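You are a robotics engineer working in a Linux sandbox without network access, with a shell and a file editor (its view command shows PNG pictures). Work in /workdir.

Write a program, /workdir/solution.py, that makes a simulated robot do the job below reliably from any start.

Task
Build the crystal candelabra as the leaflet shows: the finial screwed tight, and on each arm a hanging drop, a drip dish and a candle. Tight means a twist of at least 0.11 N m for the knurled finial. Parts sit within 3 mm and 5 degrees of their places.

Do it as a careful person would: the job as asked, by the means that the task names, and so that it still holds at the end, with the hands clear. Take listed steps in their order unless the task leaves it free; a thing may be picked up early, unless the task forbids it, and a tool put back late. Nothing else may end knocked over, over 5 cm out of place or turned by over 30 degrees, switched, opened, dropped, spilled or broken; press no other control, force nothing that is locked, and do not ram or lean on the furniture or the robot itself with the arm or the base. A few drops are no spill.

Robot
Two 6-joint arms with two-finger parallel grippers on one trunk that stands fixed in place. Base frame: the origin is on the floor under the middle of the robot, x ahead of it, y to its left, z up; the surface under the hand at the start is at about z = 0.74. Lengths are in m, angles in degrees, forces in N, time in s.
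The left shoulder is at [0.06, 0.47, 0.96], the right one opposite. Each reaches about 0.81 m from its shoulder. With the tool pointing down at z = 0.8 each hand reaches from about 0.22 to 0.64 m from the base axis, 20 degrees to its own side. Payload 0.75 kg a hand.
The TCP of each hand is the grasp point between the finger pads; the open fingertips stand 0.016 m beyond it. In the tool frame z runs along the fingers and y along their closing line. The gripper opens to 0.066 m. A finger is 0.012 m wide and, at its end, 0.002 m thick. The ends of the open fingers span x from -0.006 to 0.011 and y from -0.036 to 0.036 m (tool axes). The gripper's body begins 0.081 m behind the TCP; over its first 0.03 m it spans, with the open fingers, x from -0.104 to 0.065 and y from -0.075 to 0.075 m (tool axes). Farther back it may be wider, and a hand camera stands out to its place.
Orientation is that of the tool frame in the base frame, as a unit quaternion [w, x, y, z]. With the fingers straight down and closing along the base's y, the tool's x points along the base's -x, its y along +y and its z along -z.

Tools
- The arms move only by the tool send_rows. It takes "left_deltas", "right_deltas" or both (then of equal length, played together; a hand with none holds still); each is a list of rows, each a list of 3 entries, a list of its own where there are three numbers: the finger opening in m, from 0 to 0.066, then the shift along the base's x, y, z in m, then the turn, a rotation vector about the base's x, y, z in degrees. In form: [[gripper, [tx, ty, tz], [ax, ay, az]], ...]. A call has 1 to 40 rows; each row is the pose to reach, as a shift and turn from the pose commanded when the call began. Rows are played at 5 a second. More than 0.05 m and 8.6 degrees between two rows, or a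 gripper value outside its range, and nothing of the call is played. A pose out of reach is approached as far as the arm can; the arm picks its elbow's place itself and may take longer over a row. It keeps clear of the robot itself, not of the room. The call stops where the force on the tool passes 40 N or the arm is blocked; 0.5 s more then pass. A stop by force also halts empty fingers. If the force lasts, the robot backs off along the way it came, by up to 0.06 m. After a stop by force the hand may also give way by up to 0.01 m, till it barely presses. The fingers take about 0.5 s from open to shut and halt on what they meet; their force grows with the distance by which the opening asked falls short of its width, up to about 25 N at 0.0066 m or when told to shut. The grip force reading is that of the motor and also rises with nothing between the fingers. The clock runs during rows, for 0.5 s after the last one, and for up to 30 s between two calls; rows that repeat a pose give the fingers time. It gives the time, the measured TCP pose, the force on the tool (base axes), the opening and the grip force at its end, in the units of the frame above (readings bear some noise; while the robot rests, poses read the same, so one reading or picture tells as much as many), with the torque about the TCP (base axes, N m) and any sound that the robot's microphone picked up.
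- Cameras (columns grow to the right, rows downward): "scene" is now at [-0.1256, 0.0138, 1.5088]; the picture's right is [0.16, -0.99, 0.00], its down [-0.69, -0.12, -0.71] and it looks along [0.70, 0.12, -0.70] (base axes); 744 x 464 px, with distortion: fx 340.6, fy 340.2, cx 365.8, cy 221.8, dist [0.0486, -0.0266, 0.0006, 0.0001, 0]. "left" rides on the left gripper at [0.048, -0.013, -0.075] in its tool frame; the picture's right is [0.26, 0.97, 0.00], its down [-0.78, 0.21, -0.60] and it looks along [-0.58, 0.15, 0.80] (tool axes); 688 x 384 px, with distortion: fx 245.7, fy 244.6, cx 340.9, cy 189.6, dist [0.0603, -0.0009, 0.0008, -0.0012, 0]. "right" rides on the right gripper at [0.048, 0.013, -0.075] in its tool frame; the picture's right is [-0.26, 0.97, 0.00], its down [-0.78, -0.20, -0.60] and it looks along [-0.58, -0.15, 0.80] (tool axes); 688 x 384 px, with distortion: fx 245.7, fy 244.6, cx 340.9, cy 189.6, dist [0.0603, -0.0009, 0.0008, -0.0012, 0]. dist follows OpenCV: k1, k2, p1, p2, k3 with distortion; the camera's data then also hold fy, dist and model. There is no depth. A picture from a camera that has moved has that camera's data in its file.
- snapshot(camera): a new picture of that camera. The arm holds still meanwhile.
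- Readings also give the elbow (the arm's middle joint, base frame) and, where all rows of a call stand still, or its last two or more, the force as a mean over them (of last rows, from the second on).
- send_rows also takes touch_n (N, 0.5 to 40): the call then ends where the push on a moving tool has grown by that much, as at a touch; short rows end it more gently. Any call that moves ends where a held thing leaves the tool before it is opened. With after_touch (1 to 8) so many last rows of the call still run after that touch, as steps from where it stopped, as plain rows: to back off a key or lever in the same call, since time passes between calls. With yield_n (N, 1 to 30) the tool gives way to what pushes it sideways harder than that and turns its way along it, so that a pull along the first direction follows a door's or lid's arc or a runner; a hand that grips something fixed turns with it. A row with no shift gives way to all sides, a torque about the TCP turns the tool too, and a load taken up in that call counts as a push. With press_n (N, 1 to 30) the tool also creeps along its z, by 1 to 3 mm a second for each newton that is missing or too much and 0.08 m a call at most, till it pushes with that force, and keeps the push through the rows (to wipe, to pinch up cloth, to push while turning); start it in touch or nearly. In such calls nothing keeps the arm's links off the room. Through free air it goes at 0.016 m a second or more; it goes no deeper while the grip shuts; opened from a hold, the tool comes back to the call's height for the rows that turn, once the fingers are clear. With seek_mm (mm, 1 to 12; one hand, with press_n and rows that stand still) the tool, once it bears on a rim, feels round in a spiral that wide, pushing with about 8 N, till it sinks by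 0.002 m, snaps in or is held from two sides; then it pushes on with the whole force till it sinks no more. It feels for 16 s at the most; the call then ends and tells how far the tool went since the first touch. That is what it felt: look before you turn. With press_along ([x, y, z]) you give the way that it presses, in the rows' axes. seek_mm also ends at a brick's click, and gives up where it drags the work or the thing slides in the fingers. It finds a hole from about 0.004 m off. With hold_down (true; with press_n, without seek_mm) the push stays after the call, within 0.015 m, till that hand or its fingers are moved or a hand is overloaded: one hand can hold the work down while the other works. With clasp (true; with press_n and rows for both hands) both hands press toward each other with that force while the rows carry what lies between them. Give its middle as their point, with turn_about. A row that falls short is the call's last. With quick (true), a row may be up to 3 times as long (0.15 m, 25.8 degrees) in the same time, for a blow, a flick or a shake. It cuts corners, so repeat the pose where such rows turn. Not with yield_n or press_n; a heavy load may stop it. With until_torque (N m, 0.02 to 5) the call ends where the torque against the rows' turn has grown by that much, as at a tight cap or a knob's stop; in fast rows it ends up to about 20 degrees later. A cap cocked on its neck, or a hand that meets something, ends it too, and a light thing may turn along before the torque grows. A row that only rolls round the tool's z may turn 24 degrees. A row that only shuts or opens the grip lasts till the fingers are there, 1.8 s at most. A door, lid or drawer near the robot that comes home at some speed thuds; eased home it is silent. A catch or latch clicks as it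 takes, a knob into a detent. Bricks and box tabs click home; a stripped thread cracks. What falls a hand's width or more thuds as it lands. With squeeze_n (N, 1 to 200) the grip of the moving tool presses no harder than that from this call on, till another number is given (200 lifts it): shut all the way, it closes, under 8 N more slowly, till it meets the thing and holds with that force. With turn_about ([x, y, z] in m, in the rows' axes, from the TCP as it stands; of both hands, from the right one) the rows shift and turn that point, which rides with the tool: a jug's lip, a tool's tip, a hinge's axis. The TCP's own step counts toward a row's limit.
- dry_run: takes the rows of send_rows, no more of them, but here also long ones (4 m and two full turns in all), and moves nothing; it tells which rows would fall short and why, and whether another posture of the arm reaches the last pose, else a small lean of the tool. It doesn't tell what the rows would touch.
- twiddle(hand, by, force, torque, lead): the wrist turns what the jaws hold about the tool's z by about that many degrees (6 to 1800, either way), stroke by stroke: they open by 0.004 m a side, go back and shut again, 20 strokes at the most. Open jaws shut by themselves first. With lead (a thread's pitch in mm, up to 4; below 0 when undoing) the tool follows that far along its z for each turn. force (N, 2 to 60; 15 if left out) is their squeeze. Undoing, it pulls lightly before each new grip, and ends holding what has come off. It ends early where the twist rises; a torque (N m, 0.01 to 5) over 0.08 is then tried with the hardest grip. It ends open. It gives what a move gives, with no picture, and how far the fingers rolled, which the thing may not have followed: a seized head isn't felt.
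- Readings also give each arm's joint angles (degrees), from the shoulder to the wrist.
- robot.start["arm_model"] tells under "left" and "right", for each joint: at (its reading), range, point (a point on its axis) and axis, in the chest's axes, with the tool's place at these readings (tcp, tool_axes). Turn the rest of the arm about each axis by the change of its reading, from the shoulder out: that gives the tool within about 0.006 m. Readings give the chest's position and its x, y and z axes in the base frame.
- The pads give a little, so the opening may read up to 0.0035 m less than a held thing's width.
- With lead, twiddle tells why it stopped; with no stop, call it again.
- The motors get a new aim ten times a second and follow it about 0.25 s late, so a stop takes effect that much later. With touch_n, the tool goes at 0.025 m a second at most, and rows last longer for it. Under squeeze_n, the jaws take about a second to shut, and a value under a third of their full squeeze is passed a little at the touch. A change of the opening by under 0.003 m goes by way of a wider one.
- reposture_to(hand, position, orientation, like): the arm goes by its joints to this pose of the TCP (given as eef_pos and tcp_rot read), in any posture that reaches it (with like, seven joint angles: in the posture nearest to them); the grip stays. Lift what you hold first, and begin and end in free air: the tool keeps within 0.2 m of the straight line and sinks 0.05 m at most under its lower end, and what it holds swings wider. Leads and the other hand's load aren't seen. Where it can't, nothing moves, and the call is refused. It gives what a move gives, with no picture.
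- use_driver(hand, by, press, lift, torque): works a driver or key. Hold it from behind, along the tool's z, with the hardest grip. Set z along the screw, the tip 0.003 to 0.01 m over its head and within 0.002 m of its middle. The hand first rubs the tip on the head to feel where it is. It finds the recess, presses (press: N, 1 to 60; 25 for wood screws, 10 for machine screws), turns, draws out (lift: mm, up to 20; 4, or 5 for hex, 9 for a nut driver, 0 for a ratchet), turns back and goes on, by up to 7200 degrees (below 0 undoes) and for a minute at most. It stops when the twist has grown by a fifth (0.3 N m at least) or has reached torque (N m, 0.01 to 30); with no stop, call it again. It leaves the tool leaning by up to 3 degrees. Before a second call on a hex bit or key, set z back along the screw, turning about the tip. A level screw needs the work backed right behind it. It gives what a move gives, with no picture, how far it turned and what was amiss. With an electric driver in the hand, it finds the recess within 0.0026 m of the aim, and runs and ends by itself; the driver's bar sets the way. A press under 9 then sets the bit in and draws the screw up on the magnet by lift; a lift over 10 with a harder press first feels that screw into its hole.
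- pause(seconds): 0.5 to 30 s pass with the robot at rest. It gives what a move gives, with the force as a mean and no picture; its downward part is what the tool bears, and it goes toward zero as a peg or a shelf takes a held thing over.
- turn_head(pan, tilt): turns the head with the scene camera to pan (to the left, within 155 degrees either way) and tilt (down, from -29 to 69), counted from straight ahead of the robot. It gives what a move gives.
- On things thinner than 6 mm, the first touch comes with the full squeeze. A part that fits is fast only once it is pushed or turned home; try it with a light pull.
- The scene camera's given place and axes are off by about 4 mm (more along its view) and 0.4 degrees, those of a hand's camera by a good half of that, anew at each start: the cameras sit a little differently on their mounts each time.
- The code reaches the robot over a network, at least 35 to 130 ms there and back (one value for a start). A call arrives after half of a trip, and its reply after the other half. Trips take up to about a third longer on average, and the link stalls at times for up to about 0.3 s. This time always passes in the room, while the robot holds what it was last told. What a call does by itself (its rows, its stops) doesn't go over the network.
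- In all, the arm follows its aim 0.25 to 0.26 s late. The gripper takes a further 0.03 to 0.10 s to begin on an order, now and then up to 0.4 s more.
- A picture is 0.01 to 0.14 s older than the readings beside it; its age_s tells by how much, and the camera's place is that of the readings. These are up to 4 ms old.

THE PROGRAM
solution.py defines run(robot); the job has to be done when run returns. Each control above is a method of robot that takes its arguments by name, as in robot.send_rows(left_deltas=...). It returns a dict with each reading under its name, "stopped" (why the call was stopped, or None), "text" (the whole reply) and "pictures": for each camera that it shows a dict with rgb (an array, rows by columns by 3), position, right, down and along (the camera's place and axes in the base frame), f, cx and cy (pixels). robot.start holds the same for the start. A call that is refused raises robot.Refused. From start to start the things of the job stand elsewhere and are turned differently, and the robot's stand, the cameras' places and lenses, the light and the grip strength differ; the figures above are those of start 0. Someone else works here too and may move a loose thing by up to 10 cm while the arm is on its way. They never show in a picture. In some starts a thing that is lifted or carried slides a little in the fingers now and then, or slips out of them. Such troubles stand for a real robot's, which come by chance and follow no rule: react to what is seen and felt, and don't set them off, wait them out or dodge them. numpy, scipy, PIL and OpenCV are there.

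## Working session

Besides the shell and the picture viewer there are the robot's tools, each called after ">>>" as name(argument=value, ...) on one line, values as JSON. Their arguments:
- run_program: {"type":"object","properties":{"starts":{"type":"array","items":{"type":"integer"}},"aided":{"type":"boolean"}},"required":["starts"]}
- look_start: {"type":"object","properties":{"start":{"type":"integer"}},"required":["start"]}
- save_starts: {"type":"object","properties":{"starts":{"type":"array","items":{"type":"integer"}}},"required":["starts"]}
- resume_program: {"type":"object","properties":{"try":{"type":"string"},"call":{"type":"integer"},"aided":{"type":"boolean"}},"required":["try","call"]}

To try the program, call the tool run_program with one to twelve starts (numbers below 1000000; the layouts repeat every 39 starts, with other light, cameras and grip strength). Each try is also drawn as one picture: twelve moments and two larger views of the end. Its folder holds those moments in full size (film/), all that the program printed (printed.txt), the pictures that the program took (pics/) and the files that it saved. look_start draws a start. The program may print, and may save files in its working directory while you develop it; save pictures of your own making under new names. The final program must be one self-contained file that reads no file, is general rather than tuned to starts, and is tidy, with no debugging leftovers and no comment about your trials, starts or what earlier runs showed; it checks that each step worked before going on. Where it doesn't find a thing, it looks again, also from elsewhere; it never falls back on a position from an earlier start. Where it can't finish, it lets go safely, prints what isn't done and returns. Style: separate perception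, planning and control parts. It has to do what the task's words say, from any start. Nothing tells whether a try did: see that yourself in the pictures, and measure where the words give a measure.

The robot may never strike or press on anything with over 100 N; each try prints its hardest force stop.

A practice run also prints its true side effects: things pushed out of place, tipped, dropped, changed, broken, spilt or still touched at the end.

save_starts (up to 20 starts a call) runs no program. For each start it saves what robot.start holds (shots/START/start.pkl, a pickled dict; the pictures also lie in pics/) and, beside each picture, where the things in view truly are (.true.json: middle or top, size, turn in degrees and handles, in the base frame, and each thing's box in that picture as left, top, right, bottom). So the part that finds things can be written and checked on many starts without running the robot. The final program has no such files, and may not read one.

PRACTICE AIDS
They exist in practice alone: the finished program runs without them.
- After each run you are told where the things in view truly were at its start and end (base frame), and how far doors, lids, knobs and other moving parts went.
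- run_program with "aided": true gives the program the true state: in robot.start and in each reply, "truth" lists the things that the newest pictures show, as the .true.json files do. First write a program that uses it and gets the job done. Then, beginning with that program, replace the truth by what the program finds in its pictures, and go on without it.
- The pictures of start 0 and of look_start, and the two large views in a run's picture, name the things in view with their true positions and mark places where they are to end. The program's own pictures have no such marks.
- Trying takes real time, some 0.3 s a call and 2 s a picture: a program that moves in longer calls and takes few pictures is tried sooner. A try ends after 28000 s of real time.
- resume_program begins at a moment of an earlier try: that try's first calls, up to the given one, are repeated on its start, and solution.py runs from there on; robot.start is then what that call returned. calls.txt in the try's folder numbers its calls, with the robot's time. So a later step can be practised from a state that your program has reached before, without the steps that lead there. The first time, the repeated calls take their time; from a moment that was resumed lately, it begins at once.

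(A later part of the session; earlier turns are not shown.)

```bash
cd /workdir; cat src/70_skills.py
```

```text
# ======================================================================================================================
# Skills: looking, taking, passing on and putting
# ======================================================================================================================

LOOSE = spread_of([3, 3, 1], [2, 2, 4])  # how far a loose thing may have shifted unnoticed
SLIP = spread_of([2.5, 0.3, 2.5], [0.7, 6, 3])  # a held thing in the fingers
ROCKING, AT_REST = spread_of(0.3, [2.5, 1.2, 1.2]), spread_of([0.4, 0.4, 0.2], [0.9, 0.4, 0.5])  # an arm in its socket
SEATED = {kind: spread_of([2 if kind is DROP else 0.7, 0.7, 1.5], 1.3) for kind in PARTS} | {ARM: AT_REST}  # a part that was put in
HEAD_POSES = (7, 45), (0, 55), (22, 42), (-12, 42)
HEADROOM = 0.13  # the height of parts that have not been found yet
RELIEF = 6.5  # N of the stand's weight that a hand takes while it slides it
TORQUE = 0.17  # N m, for a finial that needs 0.11
HOVER = 0.004  # the gap from which a part starts to feel for its opening
STRIDES = {COLUMN: 0.12, ARM: 0.007, DROP: 0.012, DISH: 0.03, CANDLE: 0.011}  # how far a part goes in between two looks
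FEELS = {COLUMN: 2, FINIAL: 2, ARM: 2, DROP: 0.8, DISH: 1.6, CANDLE: 2}  # N, to find the opening
PUSHES = {COLUMN: 3, ARM: 3, DROP: 0.7, DISH: 2, CANDLE: 4.5}  # N, to seat the part


def parked(side):
    outward = -handedness(side)
    return joints_for(side, pose((0.26, 0.48 * outward, 1.1), about(Z, 10 * outward) @ about(Y, 170)))[0]


def spiral(way, radii):
    """Offsets that circle round a direction at these radii, nine to a turn."""
    return np.asarray(radii)[:, None] * turns_about(2, 40 * np.arange(len(radii)))[:, :, 0] @ aligning(Z, way).T


class Skills:
    """Each skill looks, plans and moves, checks its result, and raises a Setback if that is not as it should be."""

    def __init__(self, robot):
        self.rig = Rig(robot)
        self.world, self.hands, self.room = self.rig.world, self.rig.hands, Room()
        self.planner = Planner(self.world, self.room)
        self.lost_at = []

    def other(self, hand):
        return self.hands[self.planner.other(hand.limb).side]

    def load(self, hand):
        return self.planner.held_by(hand.limb)

    # Moving

    def go(self, hand, joints, opening=None):
        """Goes to a posture on a free way; the empty fingers may change their opening meanwhile."""
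        path = self.planner.route(hand.limb, joints, max(hand.limb.opening, opening or 0))
        if path is None:
            raise Setback(f"the {hand.side} arm finds no free way")
        hand.opening = hand.opening if opening is None else opening
        hand.follow(path)

    def park(self, hand):
        if np.abs(hand.limb.joints - parked(hand.side)).max() > 4:
            self.go(hand, parked(hand.side))

    def go_first(self, moves):
        """Makes the first of the moves, each (hand, tool frame, opening), that has a free way; returns its index."""
        for index, (hand, tool, opening) in enumerate(moves):
            if self.load(self.other(hand)) is None:
                self.park(self.other(hand))
            joints = hand.limb.joints_for(tool)[0]
            if self.planner.route(hand.limb, joints, max(hand.limb.opening, opening or 0)) is not None:
                self.go(hand, joints, opening)
                return index
        raise Setback("no arm finds a free way there")

    def approach(self, options):
        """Goes to the standoff of the first of the options, each (choice, body), that has a free way, and returns it."""
        options = options[:8]
        try:
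            return options[self.go_first([(self.hands[choice.limb.side], choice.standoff, choice.grasp.opening)
                                          for choice, _ in options])]
        except Setback:
            self.planner.failures += [(body.kind, choice.tool) for choice, body in options[::3]]
            raise

    def back_off(self, hand, shift):
        """A short straight retreat, as far as the arm gets."""
        for share in (1, 0.5):
            with suppress(Setback):
                return hand.slide(shifted(hand.limb.frame, share * shift), 0.014, free=False)
        hand.rest()

    # Looking

    def look(self, hand, *loose, pushed=None):
        """A picture from the hand's camera; held things, the named loose ones and a pushed arm may have shifted."""
        slacks = {body: LOOSE for body in loose}
        if pushed is not None and pushed.kind is ARM:
            slacks[pushed] = self.world.play(pushed, pushed.frame, ROCKING)
        slacks.update({body: self.world.play(body, body.parent.frame @ pose(PAD), SLIP) for body in self.world.bodies
                       if isinstance(body.parent, Limb)})
        self.last_picture = self.rig.picture(hand.side)
        return self.world.observe(self.last_picture, slacks)

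    def overview(self):
        for hand in self.hands.values():
            self.park(hand)
        picture = self.rig.picture("scene")
        self.world.observe(picture)
        return picture

    def inspect(self, point, distance, count, sights, *loose):
        """Pictures of a point from directions that are not among the earlier sights."""
        pictures = []
        for hand in sorted(self.hands.values(), key=lambda hand: length(shoulder(hand.side) - point)):
            while len(pictures) < count and self.load(hand) is None:
                self.park(self.other(hand))
                joints = self.planner.viewpoint(hand.limb, point, distance, sights)
                if joints is None or self.planner.route(hand.limb, joints, WIDE_OPEN) is None:
                    break
                self.go(hand, joints, WIDE_OPEN)
                self.look(hand, *loose)
                pictures.append(self.last_picture)
                sights.append(unit(point - self.world.cameras[hand.side].frame[:3, 3]))
        return pictures

    def wake(self):
        """Lifts the arms out of the head camera's view, and finds the boards and the stand."""
        for side, hand in self.hands.items():
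            self.world.observe_fingers(Picture(side, self.rig.robot.start["pictures"][side], self.world.postures()))
        for side, hand in self.hands.items():
            hand.follow([np.clip(hand.limb.joints - [0, 25, 0, 0, 0, 0], JOINT_LOW, JOINT_HIGH)], free=False)
            hand.jump(parked(side))
            self.room.cover(hand.limb.spheres(hand.limb.joints, WIDE_OPEN)[0])
        for pan, tilt in HEAD_POSES:
            self.rig.call("turn_head", pan=pan, tilt=tilt)
            self.world.cameras.pop("scene", None)
            picture = self.rig.picture("scene")
            view = self.world.view(picture)
            boards = find_boards(view)
            if boards:
                break
        else:
            raise Setback("the two boards are not to be seen")
        self.room.leaflet = find_leaflet(view)
        for kind, frame in boards:
            self.world.add(kind, frame, spread_of([8, 8, 0.3], [0.1, 0.1, 2]))
        stand = self.world.add(STAND, find_stand(view), spread_of([8, 8, 0.3], [0.1, 0.1, 5]))
        stand.local = stand.local @ pose(turn=about(Z, socket_turn([view], stand)[0]))
        self.world.observe(picture)
        self.cover()
        return picture

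    def cover(self):
        for body in self.world.bodies:
            self.room.cover(apply(body.frame, body.kind.mesh.vertices * ((2.5, 2.5, 1) if body.kind is STAND else 1)))

    def survey(self):
        """Pictures that cover the boards and the table beside them."""
        pictures = []
        for board, outward in zip(self.world.all(ARM_BOARD) + self.world.all(CANDLE_BOARD), (Y, -Y)):
            middle, sights = board.frame[:3, 3] + 0.03 * Z, []
            for offset in (0.1 * outward - 0.05 * X, 0.1 * outward + 0.07 * X, 0.05 * X - 0.04 * outward, -0.07 * X):
                pictures += self.inspect(middle + offset, 0.31, 1, sights)
        return pictures

    def hunt(self, pictures):
        """Looks for missing parts: where they were lost, then all over, then wherever their colour shows."""
        missing = lambda: any(self.world.missing(kind) for kind in PARTS)
        self.room.floor, visited = TABLE + HEADROOM, []
        try:
            pictures = pictures or [self.overview()]
            for point in self.lost_at:
                pictures += self.inspect(np.r_[point[:2], TABLE + 0.03], 0.28, 3, [])
            if self.lost_at:
                Search(self.world, pictures).run(0.62)
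            if missing():
                pictures += self.survey()
            for enough in (0.62, 0.6, 0.58, 0.56, 0.53, 0.5):
                search = Search(self.world, pictures[:1] + pictures[1:][-14:])
                search.run(enough)
                if not missing():
                    break
                spots = [spot for spot in search.unexplained() if sum(length(spot - old) < 0.05 for old in visited) < 2]
                if spots:
                    visited.append(min(spots, key=lambda spot: sum(length(spot - old) < 0.05 for old in visited)))
                    pictures += self.inspect(np.r_[visited[-1][:2], TABLE + 0.03], 0.24, 3, [])
        finally:
            self.room.floor, self.lost_at = TABLE, []
            self.cover()

    def lose(self, body, why):
        self.forget(body)
        raise Setback(f"the {body.kind.name} {why}")

    def forget(self, body):
        """A part is gone from its place; the stand is kept, as it is never far."""
        if body.kind is not STAND:
            self.lost_at.append(body.middle)
            self.world.remove(body)

    # Taking

    def close_in(self, hand, body, choice):
        """From the standoff, brings the fingers round the body as it is seen from there, and shuts them."""
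        relative = inverse(body.frame) @ choice.tool
        try:
            for back, tolerance in ((0.022, 0.003), (0, 0.0012)):
                if body not in self.look(hand, body) and body.misses and body.parent is None:
                    self.lose(body, "is no longer where it was")
                tool = body.frame @ relative
                if length((tool - choice.tool)[:3, 3]) > 0.012 or abs((tool - choice.tool)[2, 2]) > 0.15:
                    raise Setback(f"the {body.kind.name} does not lie as expected")
                hand.slide(backed(tool, back, choice.way), 0.012)
                hand.settle(backed(tool, back, choice.way), tolerance)
            hand.grip(0)
            if not -0.006 < hand.limb.opening - choice.grasp.width < 0.003:
                raise Setback(f"the fingers missed the {body.kind.name}")
        except Setback:
            if body in self.world.bodies:
                self.planner.failures.append((body.kind, choice.tool))
            self.let_go(hand, choice.grasp.opening, choice.way)
            raise
        hand.grasp, hand.width, hand.troubles = choice.grasp, hand.limb.opening, 0

    def let_go(self, hand, opening, way=Z):
        hand.rest()
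        hand.grip(opening)
        self.back_off(hand, -0.05 * hand.limb.frame[:3, :3] @ way)

    def seize(self, options):
        """Grips a thing by the first of these ways that is open; returns the hand and the choice."""
        choice, body = self.approach(options)
        hand = self.hands[choice.limb.side]
        self.close_in(hand, body, choice)
        if body.kind is not STAND:
            self.world.grip(hand.limb, body, choice.grasp)
        return hand, choice

    def take(self, bodies, seats):
        """Picks up one of the loose parts, in a way that suits one of the seats."""
        hand, _ = self.seize(self.planner.best_picks(bodies, seats))
        hand.slide(shifted(hand.limb.frame, LIFT * Z), free=False)
        self.check_load(hand)

    def check_load(self, hand, pushed=None):
        """Makes sure that the hand still holds its part, and sees how; returns whether the part was made out."""
        body = self.load(hand)
        seen = hand.limb.opening > min(0.004, hand.width - 0.002) and body in self.look(hand, pushed=pushed)
        if hand.limb.opening < 0.004:
            self.lose(body, "has left the fingers")
        return seen

    def pass_on(self, giver, choice, tool):
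        """Holds the part out at this tool frame, and lets the other hand take it."""
        taker, body = self.other(giver), self.load(giver)
        relative = inverse(tool @ body.local) @ choice.tool
        self.go_first([(giver, tool, None)])
        self.check_load(giver)
        choice.tool = body.frame @ relative
        self.seize([(choice, body)])
        self.let_go(giver, min(giver.width + 0.018, WIDE_OPEN))
        self.check_load(taker)
        self.park(giver)

    # Putting

    def set_down(self, hand, seats=()):
        """Puts the held part on a free spot."""
        body = self.load(hand)
        places = [tool @ body.local for tool in self.planner.resting_places(hand.limb, body, seats)]
        place = places[self.go_first([(hand, shifted(place, LIFT * Z) @ inverse(body.local), None) for place in places])]
        hand.slide(shifted(place, 0.008 * Z) @ inverse(body.local))
        self.check_load(hand)
        hand.slide(shifted(place, -0.001 * Z) @ inverse(body.local), 0.003, free=False)
        self.world.attach(body, None)
        self.world.loosen(body, LOOSE)
        self.let_go(hand, min(hand.width + 0.018, WIDE_OPEN))
        self.look(hand, body)
        self.cover()

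    def put(self, hand, choices):
        """Brings the held part onto the first of the seats that has a free way, and lets go of it."""
        body = self.load(hand)
        placings = [Placing(body, choice.seat, choice.tool) for choice in choices]
        placing = placings[self.go_first([(hand, placing.tool(short_of(body.kind, WAITING)), None) for placing in placings])]
        try:
            self.watch(hand, placing)
            self.enter(hand, placing)
            if body.kind is not FINIAL:
                self.insert(hand, placing)
        except Setback:
            placing.seat.penalty += 0.5
            if self.load(hand) is not None:
                self.withdraw(hand, placing)
            raise
        self.leave(hand, placing)

    def mend(self, seat):
        """Grips a part that is not home on its seat, and works it in again."""
        seat.mendings += 1
        hand, _ = self.seize(self.planner.mendings(seat))
        placing, seat.part = Placing(seat.part, seat, hand.limb.frame), None
        with suppress(Setback):
            self.watch(hand, placing)
            self.insert(hand, placing)
        if self.load(hand) is not None:
            self.leave(hand, placing)

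    def leave(self, hand, placing):
        """Lets go of a part on its seat, and looks at it."""
        body, seat = placing.body, placing.seat
        short = max(-placing.offset @ way_in(body.kind) - 0.002, 0)
        self.world.attach(body, seat.base)
        self.world.place(body, seat.rest @ pose(-short * way_in(body.kind)) @ placing.spin, SEATED[body.kind])
        seat.part, body.misses = body, 0
        self.unburden(seat.base)
        self.let_go(hand, min(hand.width + 0.018, WIDE_OPEN))
        seat.done = body in self.look(hand, body) and seat.filled

    def unburden(self, base):
        """An arm that is no longer pushed falls back to its rest."""
        if base.kind is ARM:
            self.world.place(base, min([socket @ DROOP for socket in SOCKETS], key=lambda rest: length(rest - base.local)), AT_REST)

    def watch(self, hand, placing, pushing=False):
        """A look at the held part and its seat; returns whether the part was made out."""
        seen = self.check_load(hand, placing.seat.base if pushing else None)
        if placing.seat.base.root.misses > 1:
            raise Setback("the stand is no longer where it was")
        return seen

    def withdraw(self, hand, placing):
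        """Takes the held part back along its way in."""
        kind = placing.body.kind
        if kind is DROP:
            self.back_off(hand, (WAYS_IN[kind][0, 2] - placing.offset[2]) * Z)
        self.back_off(hand, -placing.way * max(placing.depth + WAITING, 0))
        self.unburden(placing.seat.base)

    def enter(self, hand, placing):
        """Sets the part's leading end on its opening with a light push, and circles until it has slipped in."""
        kind, drift = placing.body.kind, np.zeros(3)
        for attempt in range(5):
            hand.slide(placing.tool(short_of(kind, HOVER)), free=not attempt)
            self.watch(hand, placing)
            if length(placing.aside) > 0.002:
                hand.slide(placing.tool(short_of(kind, HOVER)))
            descent = [placing.tool(short_of(kind, gap)) for gap in np.linspace(HOVER, 0, 4)[1:]]
            radii = np.r_[0, np.linspace(0.6, 2.8 + 0.4 * attempt, 31), 1.5, 0] * MM
            tools = descent + list(shifted(descent[-1], spiral(placing.way, radii) - drift))
            forces = FEELS[kind] * np.r_[0, 0, 0, np.linspace(0.75, 1.25, 32), 1.5, 1.75]
            hand.press(tools, placing.tip, np.outer(forces, placing.way))
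            self.watch(hand, placing, True)
            entered = length(placing.aside) < 0.003 + min(max(placing.depth - 0.003, 0), 0.005) and placing.depth > 0.0016
            if entered and (kind is not FINIAL or attempt > 1):
                return
            drift = np.clip(drift + 0.6 * placing.aside, -0.003, 0.003)
            if not self.lift_off(hand, placing) and kind is FINIAL:
                return
        raise Setback(f"the {kind.name} does not find its opening")

    def lift_off(self, hand, placing):
        """Draws the part back a little; returns whether it came along, which it does not once a thread holds it."""
        start, far = hand.limb.frame, max(placing.depth, 0.002) + HOVER
        hand.slide(shifted(start, -far * placing.way), free=False)
        self.unburden(placing.seat.base)
        return (start - hand.limb.frame)[:3, 3] @ placing.way > 0.55 * far

    def insert(self, hand, placing):
        """Works the part in stride by stride, circling a little so that it does not jam, and pushes it onto its seat."""
        kind, stalls = placing.body.kind, 0
        full = length(np.subtract(*WAYS_IN[kind]))
        while True:
            start = min(placing.depth, full - 0.002)
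            goal = full if full - start < 1.3 * STRIDES[kind] else start + STRIDES[kind]
            depths = np.linspace(start, goal, 10 + int((goal - start) / 0.006) + 9 * stalls)
            tools = np.array([placing.tool(short_of(kind, -depth)) for depth in depths])
            radii = (1.2 + 0.6 * stalls) * MM * np.minimum(np.arange(len(depths))[::-1] / 2, 1)
            forces = np.linspace(0.75 * FEELS[kind], PUSHES[kind] if goal == full else FEELS[kind], len(depths)) * (1 + stalls / 2)
            hand.press(shifted(tools, spiral(placing.way, radii)), placing.tip, np.outer(forces, placing.way))
            self.watch(hand, placing, True)
            stalls += placing.depth < start + 0.3 * (goal - start)
            if placing.depth > full - 0.0018 or stalls > 1 and placing.depth > full - 0.005:
                break
            if stalls > 2 or length(placing.aside) > 0.009:
                raise Setback(f"the {kind.name} sticks on its way in")
        if kind is DROP:
            self.hang(hand, placing)

    def hang(self, hand, placing):
        """Lowers a drop onto its fork, against the end of the slot."""
        for _ in range(3):
            tools = [placing.tool(height * Z) for height in np.linspace(max(placing.offset[2], 0.002), 0, 7)]
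            hand.press(tools, placing.tip, 0.5 * (placing.way - np.outer(np.linspace(0, 1, 7) ** 3, Z)))
            self.watch(hand, placing, True)
            if placing.offset[0] < 0.0022 and placing.offset[2] < 0.0025 and placing.body.frame[2, 2] > 0.99:
                return
        raise Setback("the drop does not come to hang")

    def screw(self, seat):
        """Runs the finial down with a light grip, stroke by stroke, and tightens it with a hard one."""
        finial, down = seat.part, False
        choice, _ = self.approach([(choice, finial) for choice in self.planner.screwings(finial)])
        hand = self.hands[choice.limb.side]
        try:
            self.look(hand, finial)
            hand.slide(backed(choice.tool, 0.015))
            self.look(hand, finial)
            if finial.misses > 1:
                raise Setback("the finial is not on the rod")
            hand.slide(choice.tool)
            half = self.planner.roll_range(hand.limb, [finial])
            for _ in range(int(THREAD / PITCH * 1.6 * 180 / half) + 4):
                stopped = self.stroke(hand, finial, half, down)
                if down and stopped:
                    seat.local = shifted(SEATS[FINIAL], -THREAD * Z)
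                    self.world.place(finial, shifted(finial.local, (seat.local - finial.local)[:3, 3] / 2), SEATED[FINIAL])
                    return
                down = stopped
            raise Setback("the finial does not get tight")
        finally:
            seat.done = False
            self.let_go(hand, 0.045)

    def stroke(self, hand, finial, half, hard):
        """Rolls the open hand back, grips the finial and turns it on; returns whether its twist stopped the hand."""
        place = finial.parent.frame @ pose(finial.local[2, 3] * Z)
        joints = hand.limb.joints_for(place @ SCREWING.frame)[0]
        hand.follow([np.r_[joints[:5], -half * handedness(hand.side)]])
        hand.settle(pose(apply(place, SCREWING.frame[:3, 3]), aligning(hand.limb.frame[:3, 2], -place[:3, 2])
                         @ hand.limb.frame[:3, :3]), 0.0012, 0.007 * Z, Z)
        hand.grip(0, squeeze_n=200 if hard else 7)
        gripped, start = hand.limb.opening > SCREWING.width - 0.005, hand.limb.joints[5]
        stopped = hand.roll(min(2 * half, 78), 2, until_torque=TORQUE) if hard else hand.roll(2 * half, until_torque=0.07)
        height = finial.local[2, 3] - PITCH * abs(hand.limb.joints[5] - start) / 360
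        finial.local = pose(max(height, SEATS[FINIAL][2, 3] - THREAD) * Z)
        hand.rest()
        hand.grip(0.045, squeeze_n=200)
        if not gripped:
            raise Setback("the fingers missed the finial")
        return stopped is not None

    def confirm(self, seat):
        """Looks from two sides whether the part sits where it belongs; a part that has fallen off is lost."""
        body = seat.part
        self.inspect(body.middle, 0.2, 2, [], body)
        if seat.empty:
            seat.part = None
            self.lose(body, "has come off")
        return seat.filled

    def slide_stand(self, stand, goal, holds):
        """Draws the stand over the table by its stem."""
        hand, choice = self.seize(holds)
        held, pull = hand.limb.frame, 0.5 * DRAG
        stem = apply(inverse(held), apply(stand.frame @ choice.grasp.frame, PAD))
        try:
            for _ in range(16):
                here = apply(hand.limb.frame, stem)
                rest = (goal[:3, 3] - here) * [1, 1, 0]
                step = unit(rest) * min(length(rest), 0.02)
                if length(rest) < 0.007 or pull > 1.4 * DRAG or hand.limb.opening < hand.width - 0.004:
                    break
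                if hand.haul(shifted(held, (here + step - apply(held, stem)) * [1, 1, 0]), pull * unit(rest) + RELIEF * Z):
                    break
                pull += 5 * np.clip(0.8 - (apply(hand.limb.frame, stem) - here) @ step / (step @ step), -0.6, 1)
        finally:
            hand.rest()
            stand.local = pose(np.r_[apply(hand.limb.frame, stem)[:2], stand.local[2, 3]], stand.local[:3, :3])
            self.world.loosen(stand, spread_of([6, 6, 0.01], [0.01, 0.01, 10]))
            stand.misses, self.planner.site = 1, None
            self.let_go(hand, choice.grasp.opening)
            self.find_turn(stand, self.overview())

    def find_turn(self, stand, picture):
        view = self.world.view(picture)
        arms = [body for body in self.world.all(ARM) if body.parent is stand]
        stand.local = stand.local @ pose(turn=about(Z, arms_turn(view, stand, arms) if arms else socket_turn([view], stand)[0]))
        self.world.loosen(stand, spread_of([2, 2, 0.01], [0.01, 0.01, 4]))
        self.world.observe(picture)
        self.cover()

    def find_stand_again(self, stand):
        """The stand has been moved: finds it roughly so that the arms can get clear, and then well."""
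        for picture in (lambda: self.rig.picture("scene"), self.overview):
            picture = picture()
            view = self.world.view(picture, [body for body in self.world.bodies if body.root is stand])
            stand.local = pose(find_stand(view)[:3, 3], stand.local[:3, :3])
            self.world.loosen(stand, spread_of([8, 8, 0.01], [0.01, 0.01, 1]))
            self.find_turn(stand, picture)
```

```bash
cd /workdir; cat src/80_job.py; cat dev/tail.py
```

```text
# ======================================================================================================================
# The job
# ======================================================================================================================


class Job:
    """The leaflet's steps in their order. Each move is chosen anew from what is then known, so a setback undoes little."""
    SETBACKS, MOVES = 12, 40  # allowed between two parts that get done

    def __init__(self, robot):
        self.skills = Skills(robot)
        self.world, self.planner = self.skills.world, self.skills.planner
        self.known_seats, self.passes, self.slides = {}, 0, 0
        self.site_ready = self.tight = self.checked = False

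    @property
    def stand(self):
        return self.world.all(STAND)[0]

    def seats(self, kind):
        bases = [self.stand] if kind in (COLUMN, FINIAL, ARM) else [seat.part for seat in self.seats(ARM) if seat.part]
        places = SOCKETS if kind is ARM else [SEATS[kind]]
        return [seat for base in bases
                for seat in self.known_seats.setdefault((kind, base), [Seat(kind, base, place) for place in places])]

    def undone(self):
        """How many parts of each kind are not known to sit right."""
        counts = {kind: kind.count - sum(seat.done for seat in self.seats(kind)) if self.world.all(STAND) else kind.count
                  for kind in PARTS}
        counts[FINIAL] |= not self.tight
        return {kind: count for kind, count in counts.items() if count}

    def holder(self):
        return next((hand for hand in self.skills.hands.values() if self.skills.load(hand) is not None), None)

    def build(self):
        least, moves, setbacks = np.inf, 0, 0
        while self.undone() or not self.checked:
            if sum(self.undone().values()) < least:
                least, moves, setbacks = sum(self.undone().values()), 0, 0
            if moves == self.MOVES or setbacks == self.SETBACKS:
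                raise Setback("the next step failed too often")
            moves += 1
            try:
                self.take_stock()
                self.move()
            except Setback as setback:
                print(f"Trying again, as {setback}.")
                setbacks += 1
                for hand in self.skills.hands.values():
                    hand.troubles += 1

    def take_stock(self):
        """Notices parts that have left a hand or a seat and things that were moved, and looks for lost ones."""
        for hand in self.skills.hands.values():
            if self.skills.load(hand) is not None and hand.limb.opening < hand.width - 0.002:
                self.skills.check_load(hand)
        if self.stand.misses:
            self.skills.find_stand_again(self.stand)
            self.planner.site, self.site_ready = None, False
        for body in self.planner.loose(*PARTS):
            if body.misses > 1:
                self.skills.forget(body)
        if self.skills.lost_at and self.holder() is None:
            self.skills.hunt([])
        if self.planner.site is None:
            self.planner.site = self.planner.stand_goal(self.stand)

    def move(self):
        if not self.site_ready:
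            self.prepare_site()
        elif self.undone():
            self.work_on(next(iter(self.undone())))
        else:
            self.check_all()

    def prepare_site(self):
        """One move toward having the stand where the hands reach all round it, with no parts lying under its arms."""
        planner, stand = self.planner, self.stand
        if self.holder() is not None:
            return self.skills.set_down(self.holder())
        if self.slides > 4 or length((planner.site - stand.frame)[:2, 3]) < 0.009:
            planner.site = stand.frame
        obstacles = planner.in_the_way(stand, planner.site) or planner.overshadowed()
        if planner.site is not stand.frame and not obstacles:
            obstacles = planner.hindrances(lambda solids: min_cost(planner.stand_holds(stand, solids)), [stand])
            if not obstacles:
                self.slides += 1
                return self.skills.slide_stand(stand, planner.site, planner.stand_holds(stand, planner.solids()))
        if obstacles:
            self.fetch(obstacles[:1], [])
        else:
            self.site_ready = True

    def work_on(self, kind):
        """One move toward getting a kind of part mounted."""
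        hand, free = self.holder(), [seat for seat in self.seats(kind) if seat.part is None]
        doubtful = [seat for seat in self.seats(kind) if seat.part is not None and not seat.done]
        if hand is not None and self.skills.load(hand).kind is kind:
            self.deliver(hand, free)
        elif hand is not None:
            self.skills.set_down(hand)
        elif doubtful:
            self.settle(doubtful[0])
        elif not free:
            self.skills.screw(self.seats(FINIAL)[0])
            self.tight = True
        elif self.planner.loose(kind):
            self.fetch(self.planner.loose(kind), free)
        else:
            self.skills.hunt([])
            if not self.planner.loose(kind):
                raise Setback(f"no loose {kind.name} was in sight")

    def fetch(self, bodies, seats):
        """Takes up one of these parts, or first one that is in their way."""
        hindrances = self.planner.hindering(bodies)
        if hindrances:
            self.skills.take(hindrances[-1:], [])
        else:
            self.skills.take(bodies, seats)
        self.passes = 0

    def deliver(self, hand, seats):
        """Puts the held part in, or changes the grasp on it by handing it over or setting it down."""
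        body, solids = self.skills.load(hand), self.planner.solids(hand.limb)
        grasp = replace(hand.grasp, frame=inverse(body.local), cost=0, spare=0.018)
        choices = [self.planner.placings(hand.limb, body.kind, [grasp], [seat], solids)[0] for seat in seats]
        choices = sorted([choice for choice in choices if np.isfinite(choice.cost)], key=lambda choice: choice.cost)
        direct = choices[0].cost + 1.5 * hand.troubles if choices and hand.troubles < 4 else np.inf
        if direct > HANDOVER_COST + 1 and hand.troubles < 5 and self.passes < 3:
            worth = self.planner.worth(body.kind, seats, solids, int(self.passes < 2))[self.planner.other(hand.limb)]
            plan = self.planner.handover(hand.limb, body, worth) if direct > HANDOVER_COST + worth.min() else None
            if plan is not None and direct > HANDOVER_COST + plan[0].cost - 1:
                self.skills.pass_on(hand, *plan)
                self.passes += 1
                return
        if np.isfinite(direct):
            self.skills.put(hand, choices)
        else:
            self.skills.set_down(hand, seats)
            raise Setback(f"the {body.kind.name} had to be set down")

    def settle(self, seat):
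        """Looks again at a part that was not seen to sit right, and works it in again if need be."""
        if self.skills.confirm(seat) or seat.kind is FINIAL and not self.tight:
            seat.done = True
        elif seat.mendings == 2:
            print(f"A {seat.kind.name} goes in no farther; it may not sit quite right.")
            seat.done = True
        elif seat.kind is FINIAL:
            seat.mendings, seat.done, self.tight = seat.mendings + 1, True, False
        else:
            self.skills.mend(seat)

    def check_all(self):
        """A last look round the candelabra; whatever does not show where it belongs gets a closer one."""
        for arm in [seat.part for seat in self.seats(ARM)]:
            seats = [seat for kind in PARTS for seat in self.seats(kind) if arm in (seat.base, seat.part)]
            self.skills.inspect(apply(arm.frame, SEATS[DISH][:3, 3]), 0.22, 2, [], *[seat.part for seat in seats])
            for seat in seats:
                seat.done = seat.mendings == 2 or seat.filled and not seat.part.misses
        self.checked = True

    def wind_up(self):
        """Sets down what is still held, and takes both hands clear."""
        for _ in range(3):
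            with suppress(Setback):
                if self.holder() is not None:
                    self.skills.set_down(self.holder())
                for hand in self.skills.hands.values():
                    self.skills.park(hand)
                return


def run(robot):
    job = Job(robot)
    try:
        job.skills.hunt([job.skills.wake()])
        job.build()
        print("The candelabra is built.")
    except Setback as setback:
        print(f"Stopped, as {setback}. Not done:", ", ".join(f"{count} x {kind.name}" for kind, count in job.undone().items()))
    job.wind_up()


# ---- development only ----
import pickle, time, traceback, sys, io, os, functools
_LOG = open("log.txt", "w") if "OFFLINE" not in globals() else sys.stdout
np.set_printoptions(precision=1, suppress=True, linewidth=200)
def LOG(*a):
    print(f"[{REC.count if REC else 0}]", *a, file=_LOG, flush=True)
REC = None
MAXCALLS, MAXWALL = 1050, 4200
class Rec:
    def __init__(s, r, count=0):
        s._r = r; s.start = r.start; s.Refused = r.Refused; s.count = count; s.file = open("calls.pkl", "wb"); s.last = r.start
        pickle.dump(("start", {"count": count}, r.start), s.file); s.truth = {}; s.first = count; s.t0 = time.time()
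    def __getattr__(s, n):
        def f(**k):
            s.count += 1
            if s.count - s.first > MAXCALLS or time.time() - s.t0 > MAXWALL: raise TimeoutError('budget')
            try: out = getattr(s._r, n)(**k)
            except s.Refused as e:
                LOG("REFUSED", n, e); pickle.dump((n, k, str(e)), s.file); raise
            slim = dict(out); slim["pictures"] = {c: {a: b for a, b in d.items() if a != "rgb"} for c, d in (out.get("pictures") or {}).items()}
            pickle.dump((n, k, slim), s.file); s.file.flush()
            if n != "snapshot": s.last = out
            if out.get("truth"): s.truth = out["truth"]
            if out.get("stopped"): LOG("stopped:", out["stopped"])
            for line in out.get("text", "").splitlines():
                if "sound" in line.lower() or "heard" in line.lower(): LOG("SOUND", line[:200])
            return out
        return f
class _P(pickle.Pickler):
    def persistent_id(s, o):
        if o is REC: return "REC"
        if isinstance(o, Picture): return "None"
        if isinstance(o, (Kind, type)):
            for n, v in globals().items():
                if v is o and (isinstance(o, Kind) or o.__module__ == __name__) and n[0].isupper(): return n
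class _U(pickle.Unpickler):
    def persistent_load(s, n): return globals().get(n)
def mm(v): return (np.asarray(v) * 1e3).round(1).tolist()
def short(b): return f"{b.kind.name.replace('candle board', 'CB').replace('arm board', 'AB')[:4]}{b.slots.start // 6}"
def brief(a):
    if isinstance(a, Hand): return a.side
    if isinstance(a, Body): return short(a)
    if isinstance(a, Kind): return a.name
    if isinstance(a, Placing): return short(a.body)
    if isinstance(a, Seat): return short(a.part) if a.part else ""
    if isinstance(a, Choice): return f"<{a.limb.side} c{a.cost:.1f} w{a.grasp.width*1e3:.0f} h{a.grasp.handicap} lean{angle_between(a.grasp.frame[:3, 2], -Z):.0f} tool{angle_between(a.tool[:3, 2], -Z):.0f} at{a.tool[:3, 3].round(3).tolist()}{' TIGHT' * (a.grasp.spare < .018)}{' ABOVE' * (a.way is not Z)}>"
    if isinstance(a, list) and a and isinstance(a[0], Choice): return brief(a[0])
    if isinstance(a, list) and a and isinstance(a[0], Body): return str([short(b) for b in a])
    return ""
def traced(cls, *names):
    for n in names:
        def w(self, *a, _f=getattr(cls, n), _n=n, **k):
            LOG(">", _n, *[brief(x) for x in a], f"cpu{time.process_time():.0f}"); return _f(self, *a, **k)
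        setattr(cls, n, w)
def after(cls, n):
    def deco(g):
        f = getattr(cls, n)
        def w(self, *a, **k):
            out = f(self, *a, **k); g(self, out, *a); return out
        setattr(cls, n, w)
    return deco
traced(Skills, "take", "close_in", "put", "insert", "screw", "pass_on", "slide_stand", "set_down", "hunt", "leave", "find_stand_again", "inspect", "mend", "hang", "confirm")
_FITS = []
@after(World, "measure")
def _(w, out, view, body, *a):
    fit, sound = out
    if fit is not None and (sound or fit.points > 25):
        _FITS.append(f"{'' if sound else '!'}{short(body)}:{fit.support*100:.0f}" + (f"/c{fit.colour*100:.0f}/s{fit.surprise:.0f}/n{fit.points}" if not sound else f"({length(fit.step[:3])*1e3:.1f},{np.degrees(length(fit.step[3:])):.0f})" if length(fit.step[:3]) > 0.001 or isinstance(body.parent, Limb) else ""))
@after(World, "observe")
def _(w, out, picture, *a):
    LOG("  look", picture.camera, *_FITS); _FITS.clear()
    if "HOOK" in globals(): HOOK(w, picture)
@after(Search, "accept")
def _(s, out, kind, fit):
    LOG("  found", short(s.world.bodies[-1]), apply(fit.frame, kind.mesh.middle).round(3).tolist(), f"tilt{angle_between(fit.frame[:3, 2], Z):.0f} s{fit.support:.2f} c{fit.colour:.2f} n{fit.points}")
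@after(Hand, "slide")
def _(h, out, tool, *a):
    e = difference(h.limb.frame, tool); LOG("  slide err", mm(e[:3]), f"{np.degrees(length(e[3:])):.1f}deg F", REC.last.get(h.side + "_wrist_force"))
@after(Hand, "haul")
def _(h, out, tool, force):
    LOG("  haul", force, "lag", mm(difference(forward(h.side, h.command - h.friction.lead(h.limb.joints)), forward(h.side, h.limb.joints))[:3]), "at", mm(h.limb.frame[:3, 3]), "F", REC.last.get(h.side + "_wrist_force"), "open", mm(h.limb.opening))
@after(Hand, "grip")
def _(h, out, opening):
    LOG("  grip", mm(opening), "->", mm(h.limb.opening), REC.last.get(h.side + "_grasp_force"))
@after(Planner, "stand_goal")
def _(p, out, stand):
    LOG("stand at", mm(stand.frame[:2, 3]), "goal", None if out is None else mm(out[:2, 3]))
def _seat(seat):
    if seat.part: LOG("  seated?", short(seat.part), mm(seat.misfit[0]), f"lean {seat.misfit[1]:.1f} misses", seat.part.misses, seat.filled)
@after(Skills, "leave")
def _(s, out, hand, p): _seat(p.seat)
@after(Skills, "confirm")
def _(s, out, seat): _seat(seat)
@after(Job, "check_all")
def _(job, out): [_seat(seat) for kind in PARTS for seat in job.seats(kind)]
@after(Skills, "lift_off")
def _(s, out, *a): LOG("  came along", out)
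_init = Setback.__init__
JOB = None
_job_init = Job.__init__
def _j(job, *a):
    global JOB
    _job_init(job, *a); JOB = job
Job.__init__ = _j
def _i(s, *a):
    LOG("SETBACK", *a); _init(s, *a)
    if "OFFLINE" not in globals() and JOB is not None:
        os.makedirs("ck", exist_ok=True); _P(open(f"ck/s{REC.count}.pkl", "wb")).dump(JOB)
Setback.__init__ = _i
def print(*a, _p=print, **k):
    if "file" in k: _p(*a, **k)
_stock = Job.take_stock
def _t(job):
    if "OFFLINE" not in globals():
        os.makedirs("ck", exist_ok=True); _P(open(f"ck/{REC.count}.pkl", "wb")).dump(job); LOG("checkpoint")
    _stock(job)
Job.take_stock = _t
RESUME, UNTIL = None, None
def steps(job):
    if UNTIL: job.undone = lambda f=job.undone: {k: n for k, n in f().items() if PARTS.index(k) < PARTS.index(UNTIL)}; job.checked = True
    job.build()
def run(robot):
    global REC, JOB
    REC = Rec(robot, RESUME[1] if RESUME else 0)
    job = None
    try:
        if RESUME: job = JOB = _U(open(f"/workdir/runs/{RESUME[0]}/ck/{RESUME[1]}.pkl", "rb")).load()
        else:
            job = Job(REC); job.skills.hunt([job.skills.wake()])
        steps(job)
        end = "ok"
    except Exception as e:
        LOG(traceback.format_exc()); end = repr(e)[:100]
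    try: job.wind_up(); REC.snapshot(camera="scene")
    except Exception as e: LOG(traceback.format_exc())
    LOG("END", end, f"cpu{time.process_time():.0f}"); sys.stdout.write(end + "\n")
def truth_of(name): return [(t["centre"], t["yaw"], t["tilt"]) for t in REC.truth if name in t["name"]]
@after(Hand, "roll")
def _(h, out, degrees, *a):
    LOG("  roll", round(degrees), "q7", round(h.limb.joints[5], 1), "T", REC.last.get(h.side + "_torque"), "F", REC.last.get(h.side + "_wrist_force"), "open", mm(h.limb.opening), truth_of("finial"))
@after(Hand, "press")
def _(h, out, tools, *a):
    e = difference(h.limb.frame, tools[-1]); LOG("  press err", mm(e[:3]), f"{np.degrees(length(e[3:])):.1f}deg F", REC.last.get(h.side + "_wrist_force"))
@after(Skills, "watch")
def _(s, out, hand, p, *a):
    e = inverse(p.seat.frame) @ p.body.frame
    LOG("  WATCH", short(p.body), "" if out else "UNSEEN", "offset", mm(p.offset), "depth", mm(p.depth), "tilt", np.degrees(rotation_vector(aligning(Z, e[:3, 2]) if p.body.kind.round else e[:3, :3])).round(1).tolist())
```

```bash
cd /workdir; sed -n 255,296p src/30_pictures.py; echo -------; sed -n 300,380p src/50_planning.py; ls dev runs | head -80
```

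```text
    moved = lambda step: shifted(turned_about(guess, rotation(step[3:]), middle), step[:3])
    lines = [(view, view.outline(mesh, guess, key)) for view in views if view.may_show(mesh, guess)]
    lines = [(view, line) for view, line in lines if len(line) >= 8]
    if not lines:
        return None
    flows = [view.flow(apply(guess, line.points), middle) for view, line in lines]
    doubt = max(np.sqrt(np.einsum("nai,ij,naj->n", flow, spread, flow).mean()) for flow in flows)
    step, prior = np.zeros(6), np.linalg.inv(spread)
    if doubt > 3:
        def score(steps):
            return sum(view.likeness(line, line.pixels + (steps @ flow.reshape(-1, 6).T).reshape(len(steps), -1, 2))
                       for (view, line), flow in zip(lines, flows)) / sum(len(line) for _, line in lines)
        step = best_sample(score, step, np.linalg.cholesky(spread))
    for turn, reach in enumerate((6, 4, 3, 2.5, 2, 2) if doubt > 1.5 else (3.5, 2.5, 2)):
        frame = moved(step)
        if turn in (0, 2) and doubt > 1.5:
            lines = [(view, view.outline(mesh, frame, key)) for view, _ in lines]
            lines = [(view, line) for view, line in lines if len(line)]
        information, slope, hits, colours = np.zeros((6, 6)), np.zeros(6), [], []
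        for view, line in lines:
            points = apply(frame, line.points)
            line.pixels = view.pixels(points)
            coarse = np.clip(0.095 / np.median(apply(view.to_camera, points)[:, 2]), 1, 2)  # near edges show the model's faults
            offsets, clear = view.edges_near(line, reach * coarse)
            rows = np.einsum("na,nai->ni", line.normals, view.flow(points, middle + step[:3]))
            weights = clear / (1 + (offsets / (0.45 * reach * coarse)) ** 2) ** 2 * min(1.0, 150 / len(line)) / coarse ** 2
            information += rows.T @ (rows * weights[:, None])
            slope += rows.T @ (weights * offsets)
            hits.append(((np.abs(offsets) < 1.2 * coarse) & (clear > 0.25))[line.material != GLASS])
            for material in set(line.material) & {BRASS, PINK}:
                inner = (line.pixels - 1.5 * line.normals)[None, line.material == material]
                colours.append(sample(view.picture.cues[material], inner)[0] > 0.3)
        if kind.round:
            spinless = np.eye(6) - np.outer(*[np.r_[0, 0, 0, frame[:3, 2]]] * 2)
            information, slope = spinless @ information @ spinless, spinless @ slope
        pull = slope + information @ step
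        step = np.linalg.solve(information + prior, pull)
    hits = np.concatenate(hits or [[]])
    if len(hits) < 8:
        return None
    return Fit(moved(step), step, information, pull, step @ prior @ step, len(hits), hits.mean(),
               np.concatenate(colours).mean() if colours else 1.0, doubt)
-------
        """For each grasp of the body's kind, the best way to take the body up with it."""
        grasps = body.kind.grasps
        tools = gripping(body.kind, body.frame, grasps)
        stages = [tools, backed(tools, 0.025), backed(tools, STANDOFF), shifted(tools, LIFT * Z)]
        return self.cheapest(limb, grasps, self.rate(limb, grasps, stages, solids), tools)

    def tight_pickings(self, limb, body, solids):
        """The same for a narrow place: less wide open, a little askew, and coming in from behind or from above."""
        grasps = [replace(grasp, spare=0.011) for grasp in body.kind.grasps]
        tools = (gripping(body.kind, body.frame, grasps)[:, :, None] @ slants(20)).reshape(len(grasps), -1, 4, 4)
        axes = np.array([grasp.axis for grasp in grasps]) @ body.frame[:3, :3].T
        askew = 1 + 8 * np.abs(tools[..., :3, 1] @ axes[..., None])[..., 0]
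        solids = solids + [(body.kind, body.frame)]
        behind, above = (self.cheapest(limb, grasps, askew + self.rate(limb, grasps, stages, solids), tools) for stages in (
            [backed(tools, far) for far in (0, 0.012, 0.03, STANDOFF)] + [shifted(tools, LIFT * Z)],
            [shifted(tools, far * Z) for far in (0, 0.012, 0.03, STANDOFF)]))
        return [a if a.cost <= b.cost else replace(b, way=-b.tool[2, :3]) for a, b in zip(behind, above)]

    def placings(self, limb, kind, grasps, seats, solids):
        """For each grasp, the best way to put a part held so onto one of the seats."""
        options, camera = [], inverse(self.world.cameras[limb.side].local)
        tips = apply(camera @ inverse(np.array([grasp.frame for grasp in grasps])), TIPS[kind][None])[:, 0]
        unseen = ramp((np.abs(tips[:, :2]) / np.maximum(tips[:, 2:], MM) / [1.4, 0.78]).max(1), 0.6, 1)
        extra = (np.array([grasp.handicap for grasp in grasps]) + 1.2 * unseen)[:, None]
        for seat in seats:
            tools = gripping(kind, seat.frame, grasps)
            stages = [backed(tools, far) for far in (0, 0.02, 0.05)] + [
                shifted(tools, seat.frame[:3, :3] @ offset) for offset in (short_of(kind, WAITING), WAYS_IN[kind].mean(0))]
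            cramped = self.room.distance(apply(seat.frame @ pose(short_of(kind, WAITING)), kind.shell)).min() < 0.002
            costs = self.rate(limb, grasps, stages, solids) + extra + (np.inf if cramped else seat.penalty)
            options.append(self.cheapest(limb, grasps, costs, tools, seat))
        return [min(row, key=lambda choice: choice.cost) for row in zip(*options)]

    def worth(self, kind, seats, solids, passes=2):
        """For each limb and grasp, the cost still to come once the part is held so, with up to so many hand-overs."""
        direct = {limb: np.array([choice.cost for choice in self.placings(limb, kind, kind.grasps, seats, solids)])
                  for limb in self.world.limbs.values()}

        def by_handover(later):
            chosen = np.r_[np.argsort(later)[:20], np.argsort(later)[20:120:4]]
            return HANDOVER_COST + kind.costs + np.min([np.where(kind.partners(k), later[k], np.inf) for k in chosen], axis=0)
        worth = direct
        for _ in range(passes):
            worth = {limb: np.minimum(direct[limb], by_handover(worth[self.other(limb)])) for limb in direct}
        return worth

    def picks(self, bodies, solids, worth=None):
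        """Ways to take up one of these loose parts, as (choice, body), the cheapest first; worth tells what each leads to."""
        options = []
        for method in (self.pickings, self.tight_pickings):
            for body, limb in itertools.product(bodies, self.world.limbs.values()):
                others = [solid for solid in solids if solid[1] is not body.local]
                for choice, later in zip(method(limb, body, others), worth[limb] if worth else body.kind.costs):
                    if np.isfinite(choice.cost):
                        choice.cost += min(later, RELAY_COST) + self.grudge(choice, body)
                        options.append((choice, body))
            if min_cost(options) < RELAY_COST + 2 * bool(worth) - 2:
                break
        return sorted(options, key=lambda option: option[0].cost)

    def best_picks(self, bodies, seats):
        """Ways to take up one of these loose parts for one of the seats, if any."""
        solids = self.solids(skip=bodies if len(bodies) == 1 else ())
        return self.picks(bodies, self.solids(), seats and self.worth(bodies[0].kind, seats, solids))

    def hindrances(self, cost, targets):
        """The loose parts near the targets that are better moved aside; cost(solids) rates the move that they hinder."""
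        apart = lambda body: min(length(body.middle - target.middle) for target in targets)
        skip = sorted([body for body in self.loose(*PARTS) if body not in targets and apart(body) < 0.24], key=apart, reverse=True)
        now = cost(self.solids())
        best = cost(self.solids(skip=skip)) if now > CLEARING_COST + 3 else now
        if not best + CLEARING_COST < now:
            return []
        for body in list(skip):
            without = cost(self.solids(skip=[other for other in skip if other is not body]))
            if without < best + CLEARING_COST:
                skip.remove(body)
                best = without
        return skip

    def hindering(self, bodies):
dev:
ba.pkl
ba.py
base0.py
build.py
cal.py
cam0.py
colplot.py
colstat.pkl
colstat.py
dry.py
e1.py
e2.py
e3.py
e4.py
e5.py
e6.py
e7.py
e8.py
ed.py
feas.py
feas2.py
fin.py
fing.py
fr.py
gapinfo.py
grab.py
hull.py
hull2.py
jarm.py
jd.py
kerr.pkl
kin0.py
lay.py
leaflets.pkl
lib.py
mont.py
pm.py
rec.py
replay.py
rf.py
sfm.py
t1.py
t2.py
t3.py
t4.py
t5.py
tail.py
top.py
tr.py
truecams.pkl
why.py
wt.py
x1.py
x2.py
x3.py
x4.py
x5.py

runs:
002_start1
004_start11
005_start11
006_start0
007_start1
008_start12
008_start16
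008_start24
008_start28
008_start3
008_start31
009_start11
009_start30
010_start11
011_start11
012_start0
012_start13
012_start17
012_start2
012_start20
```

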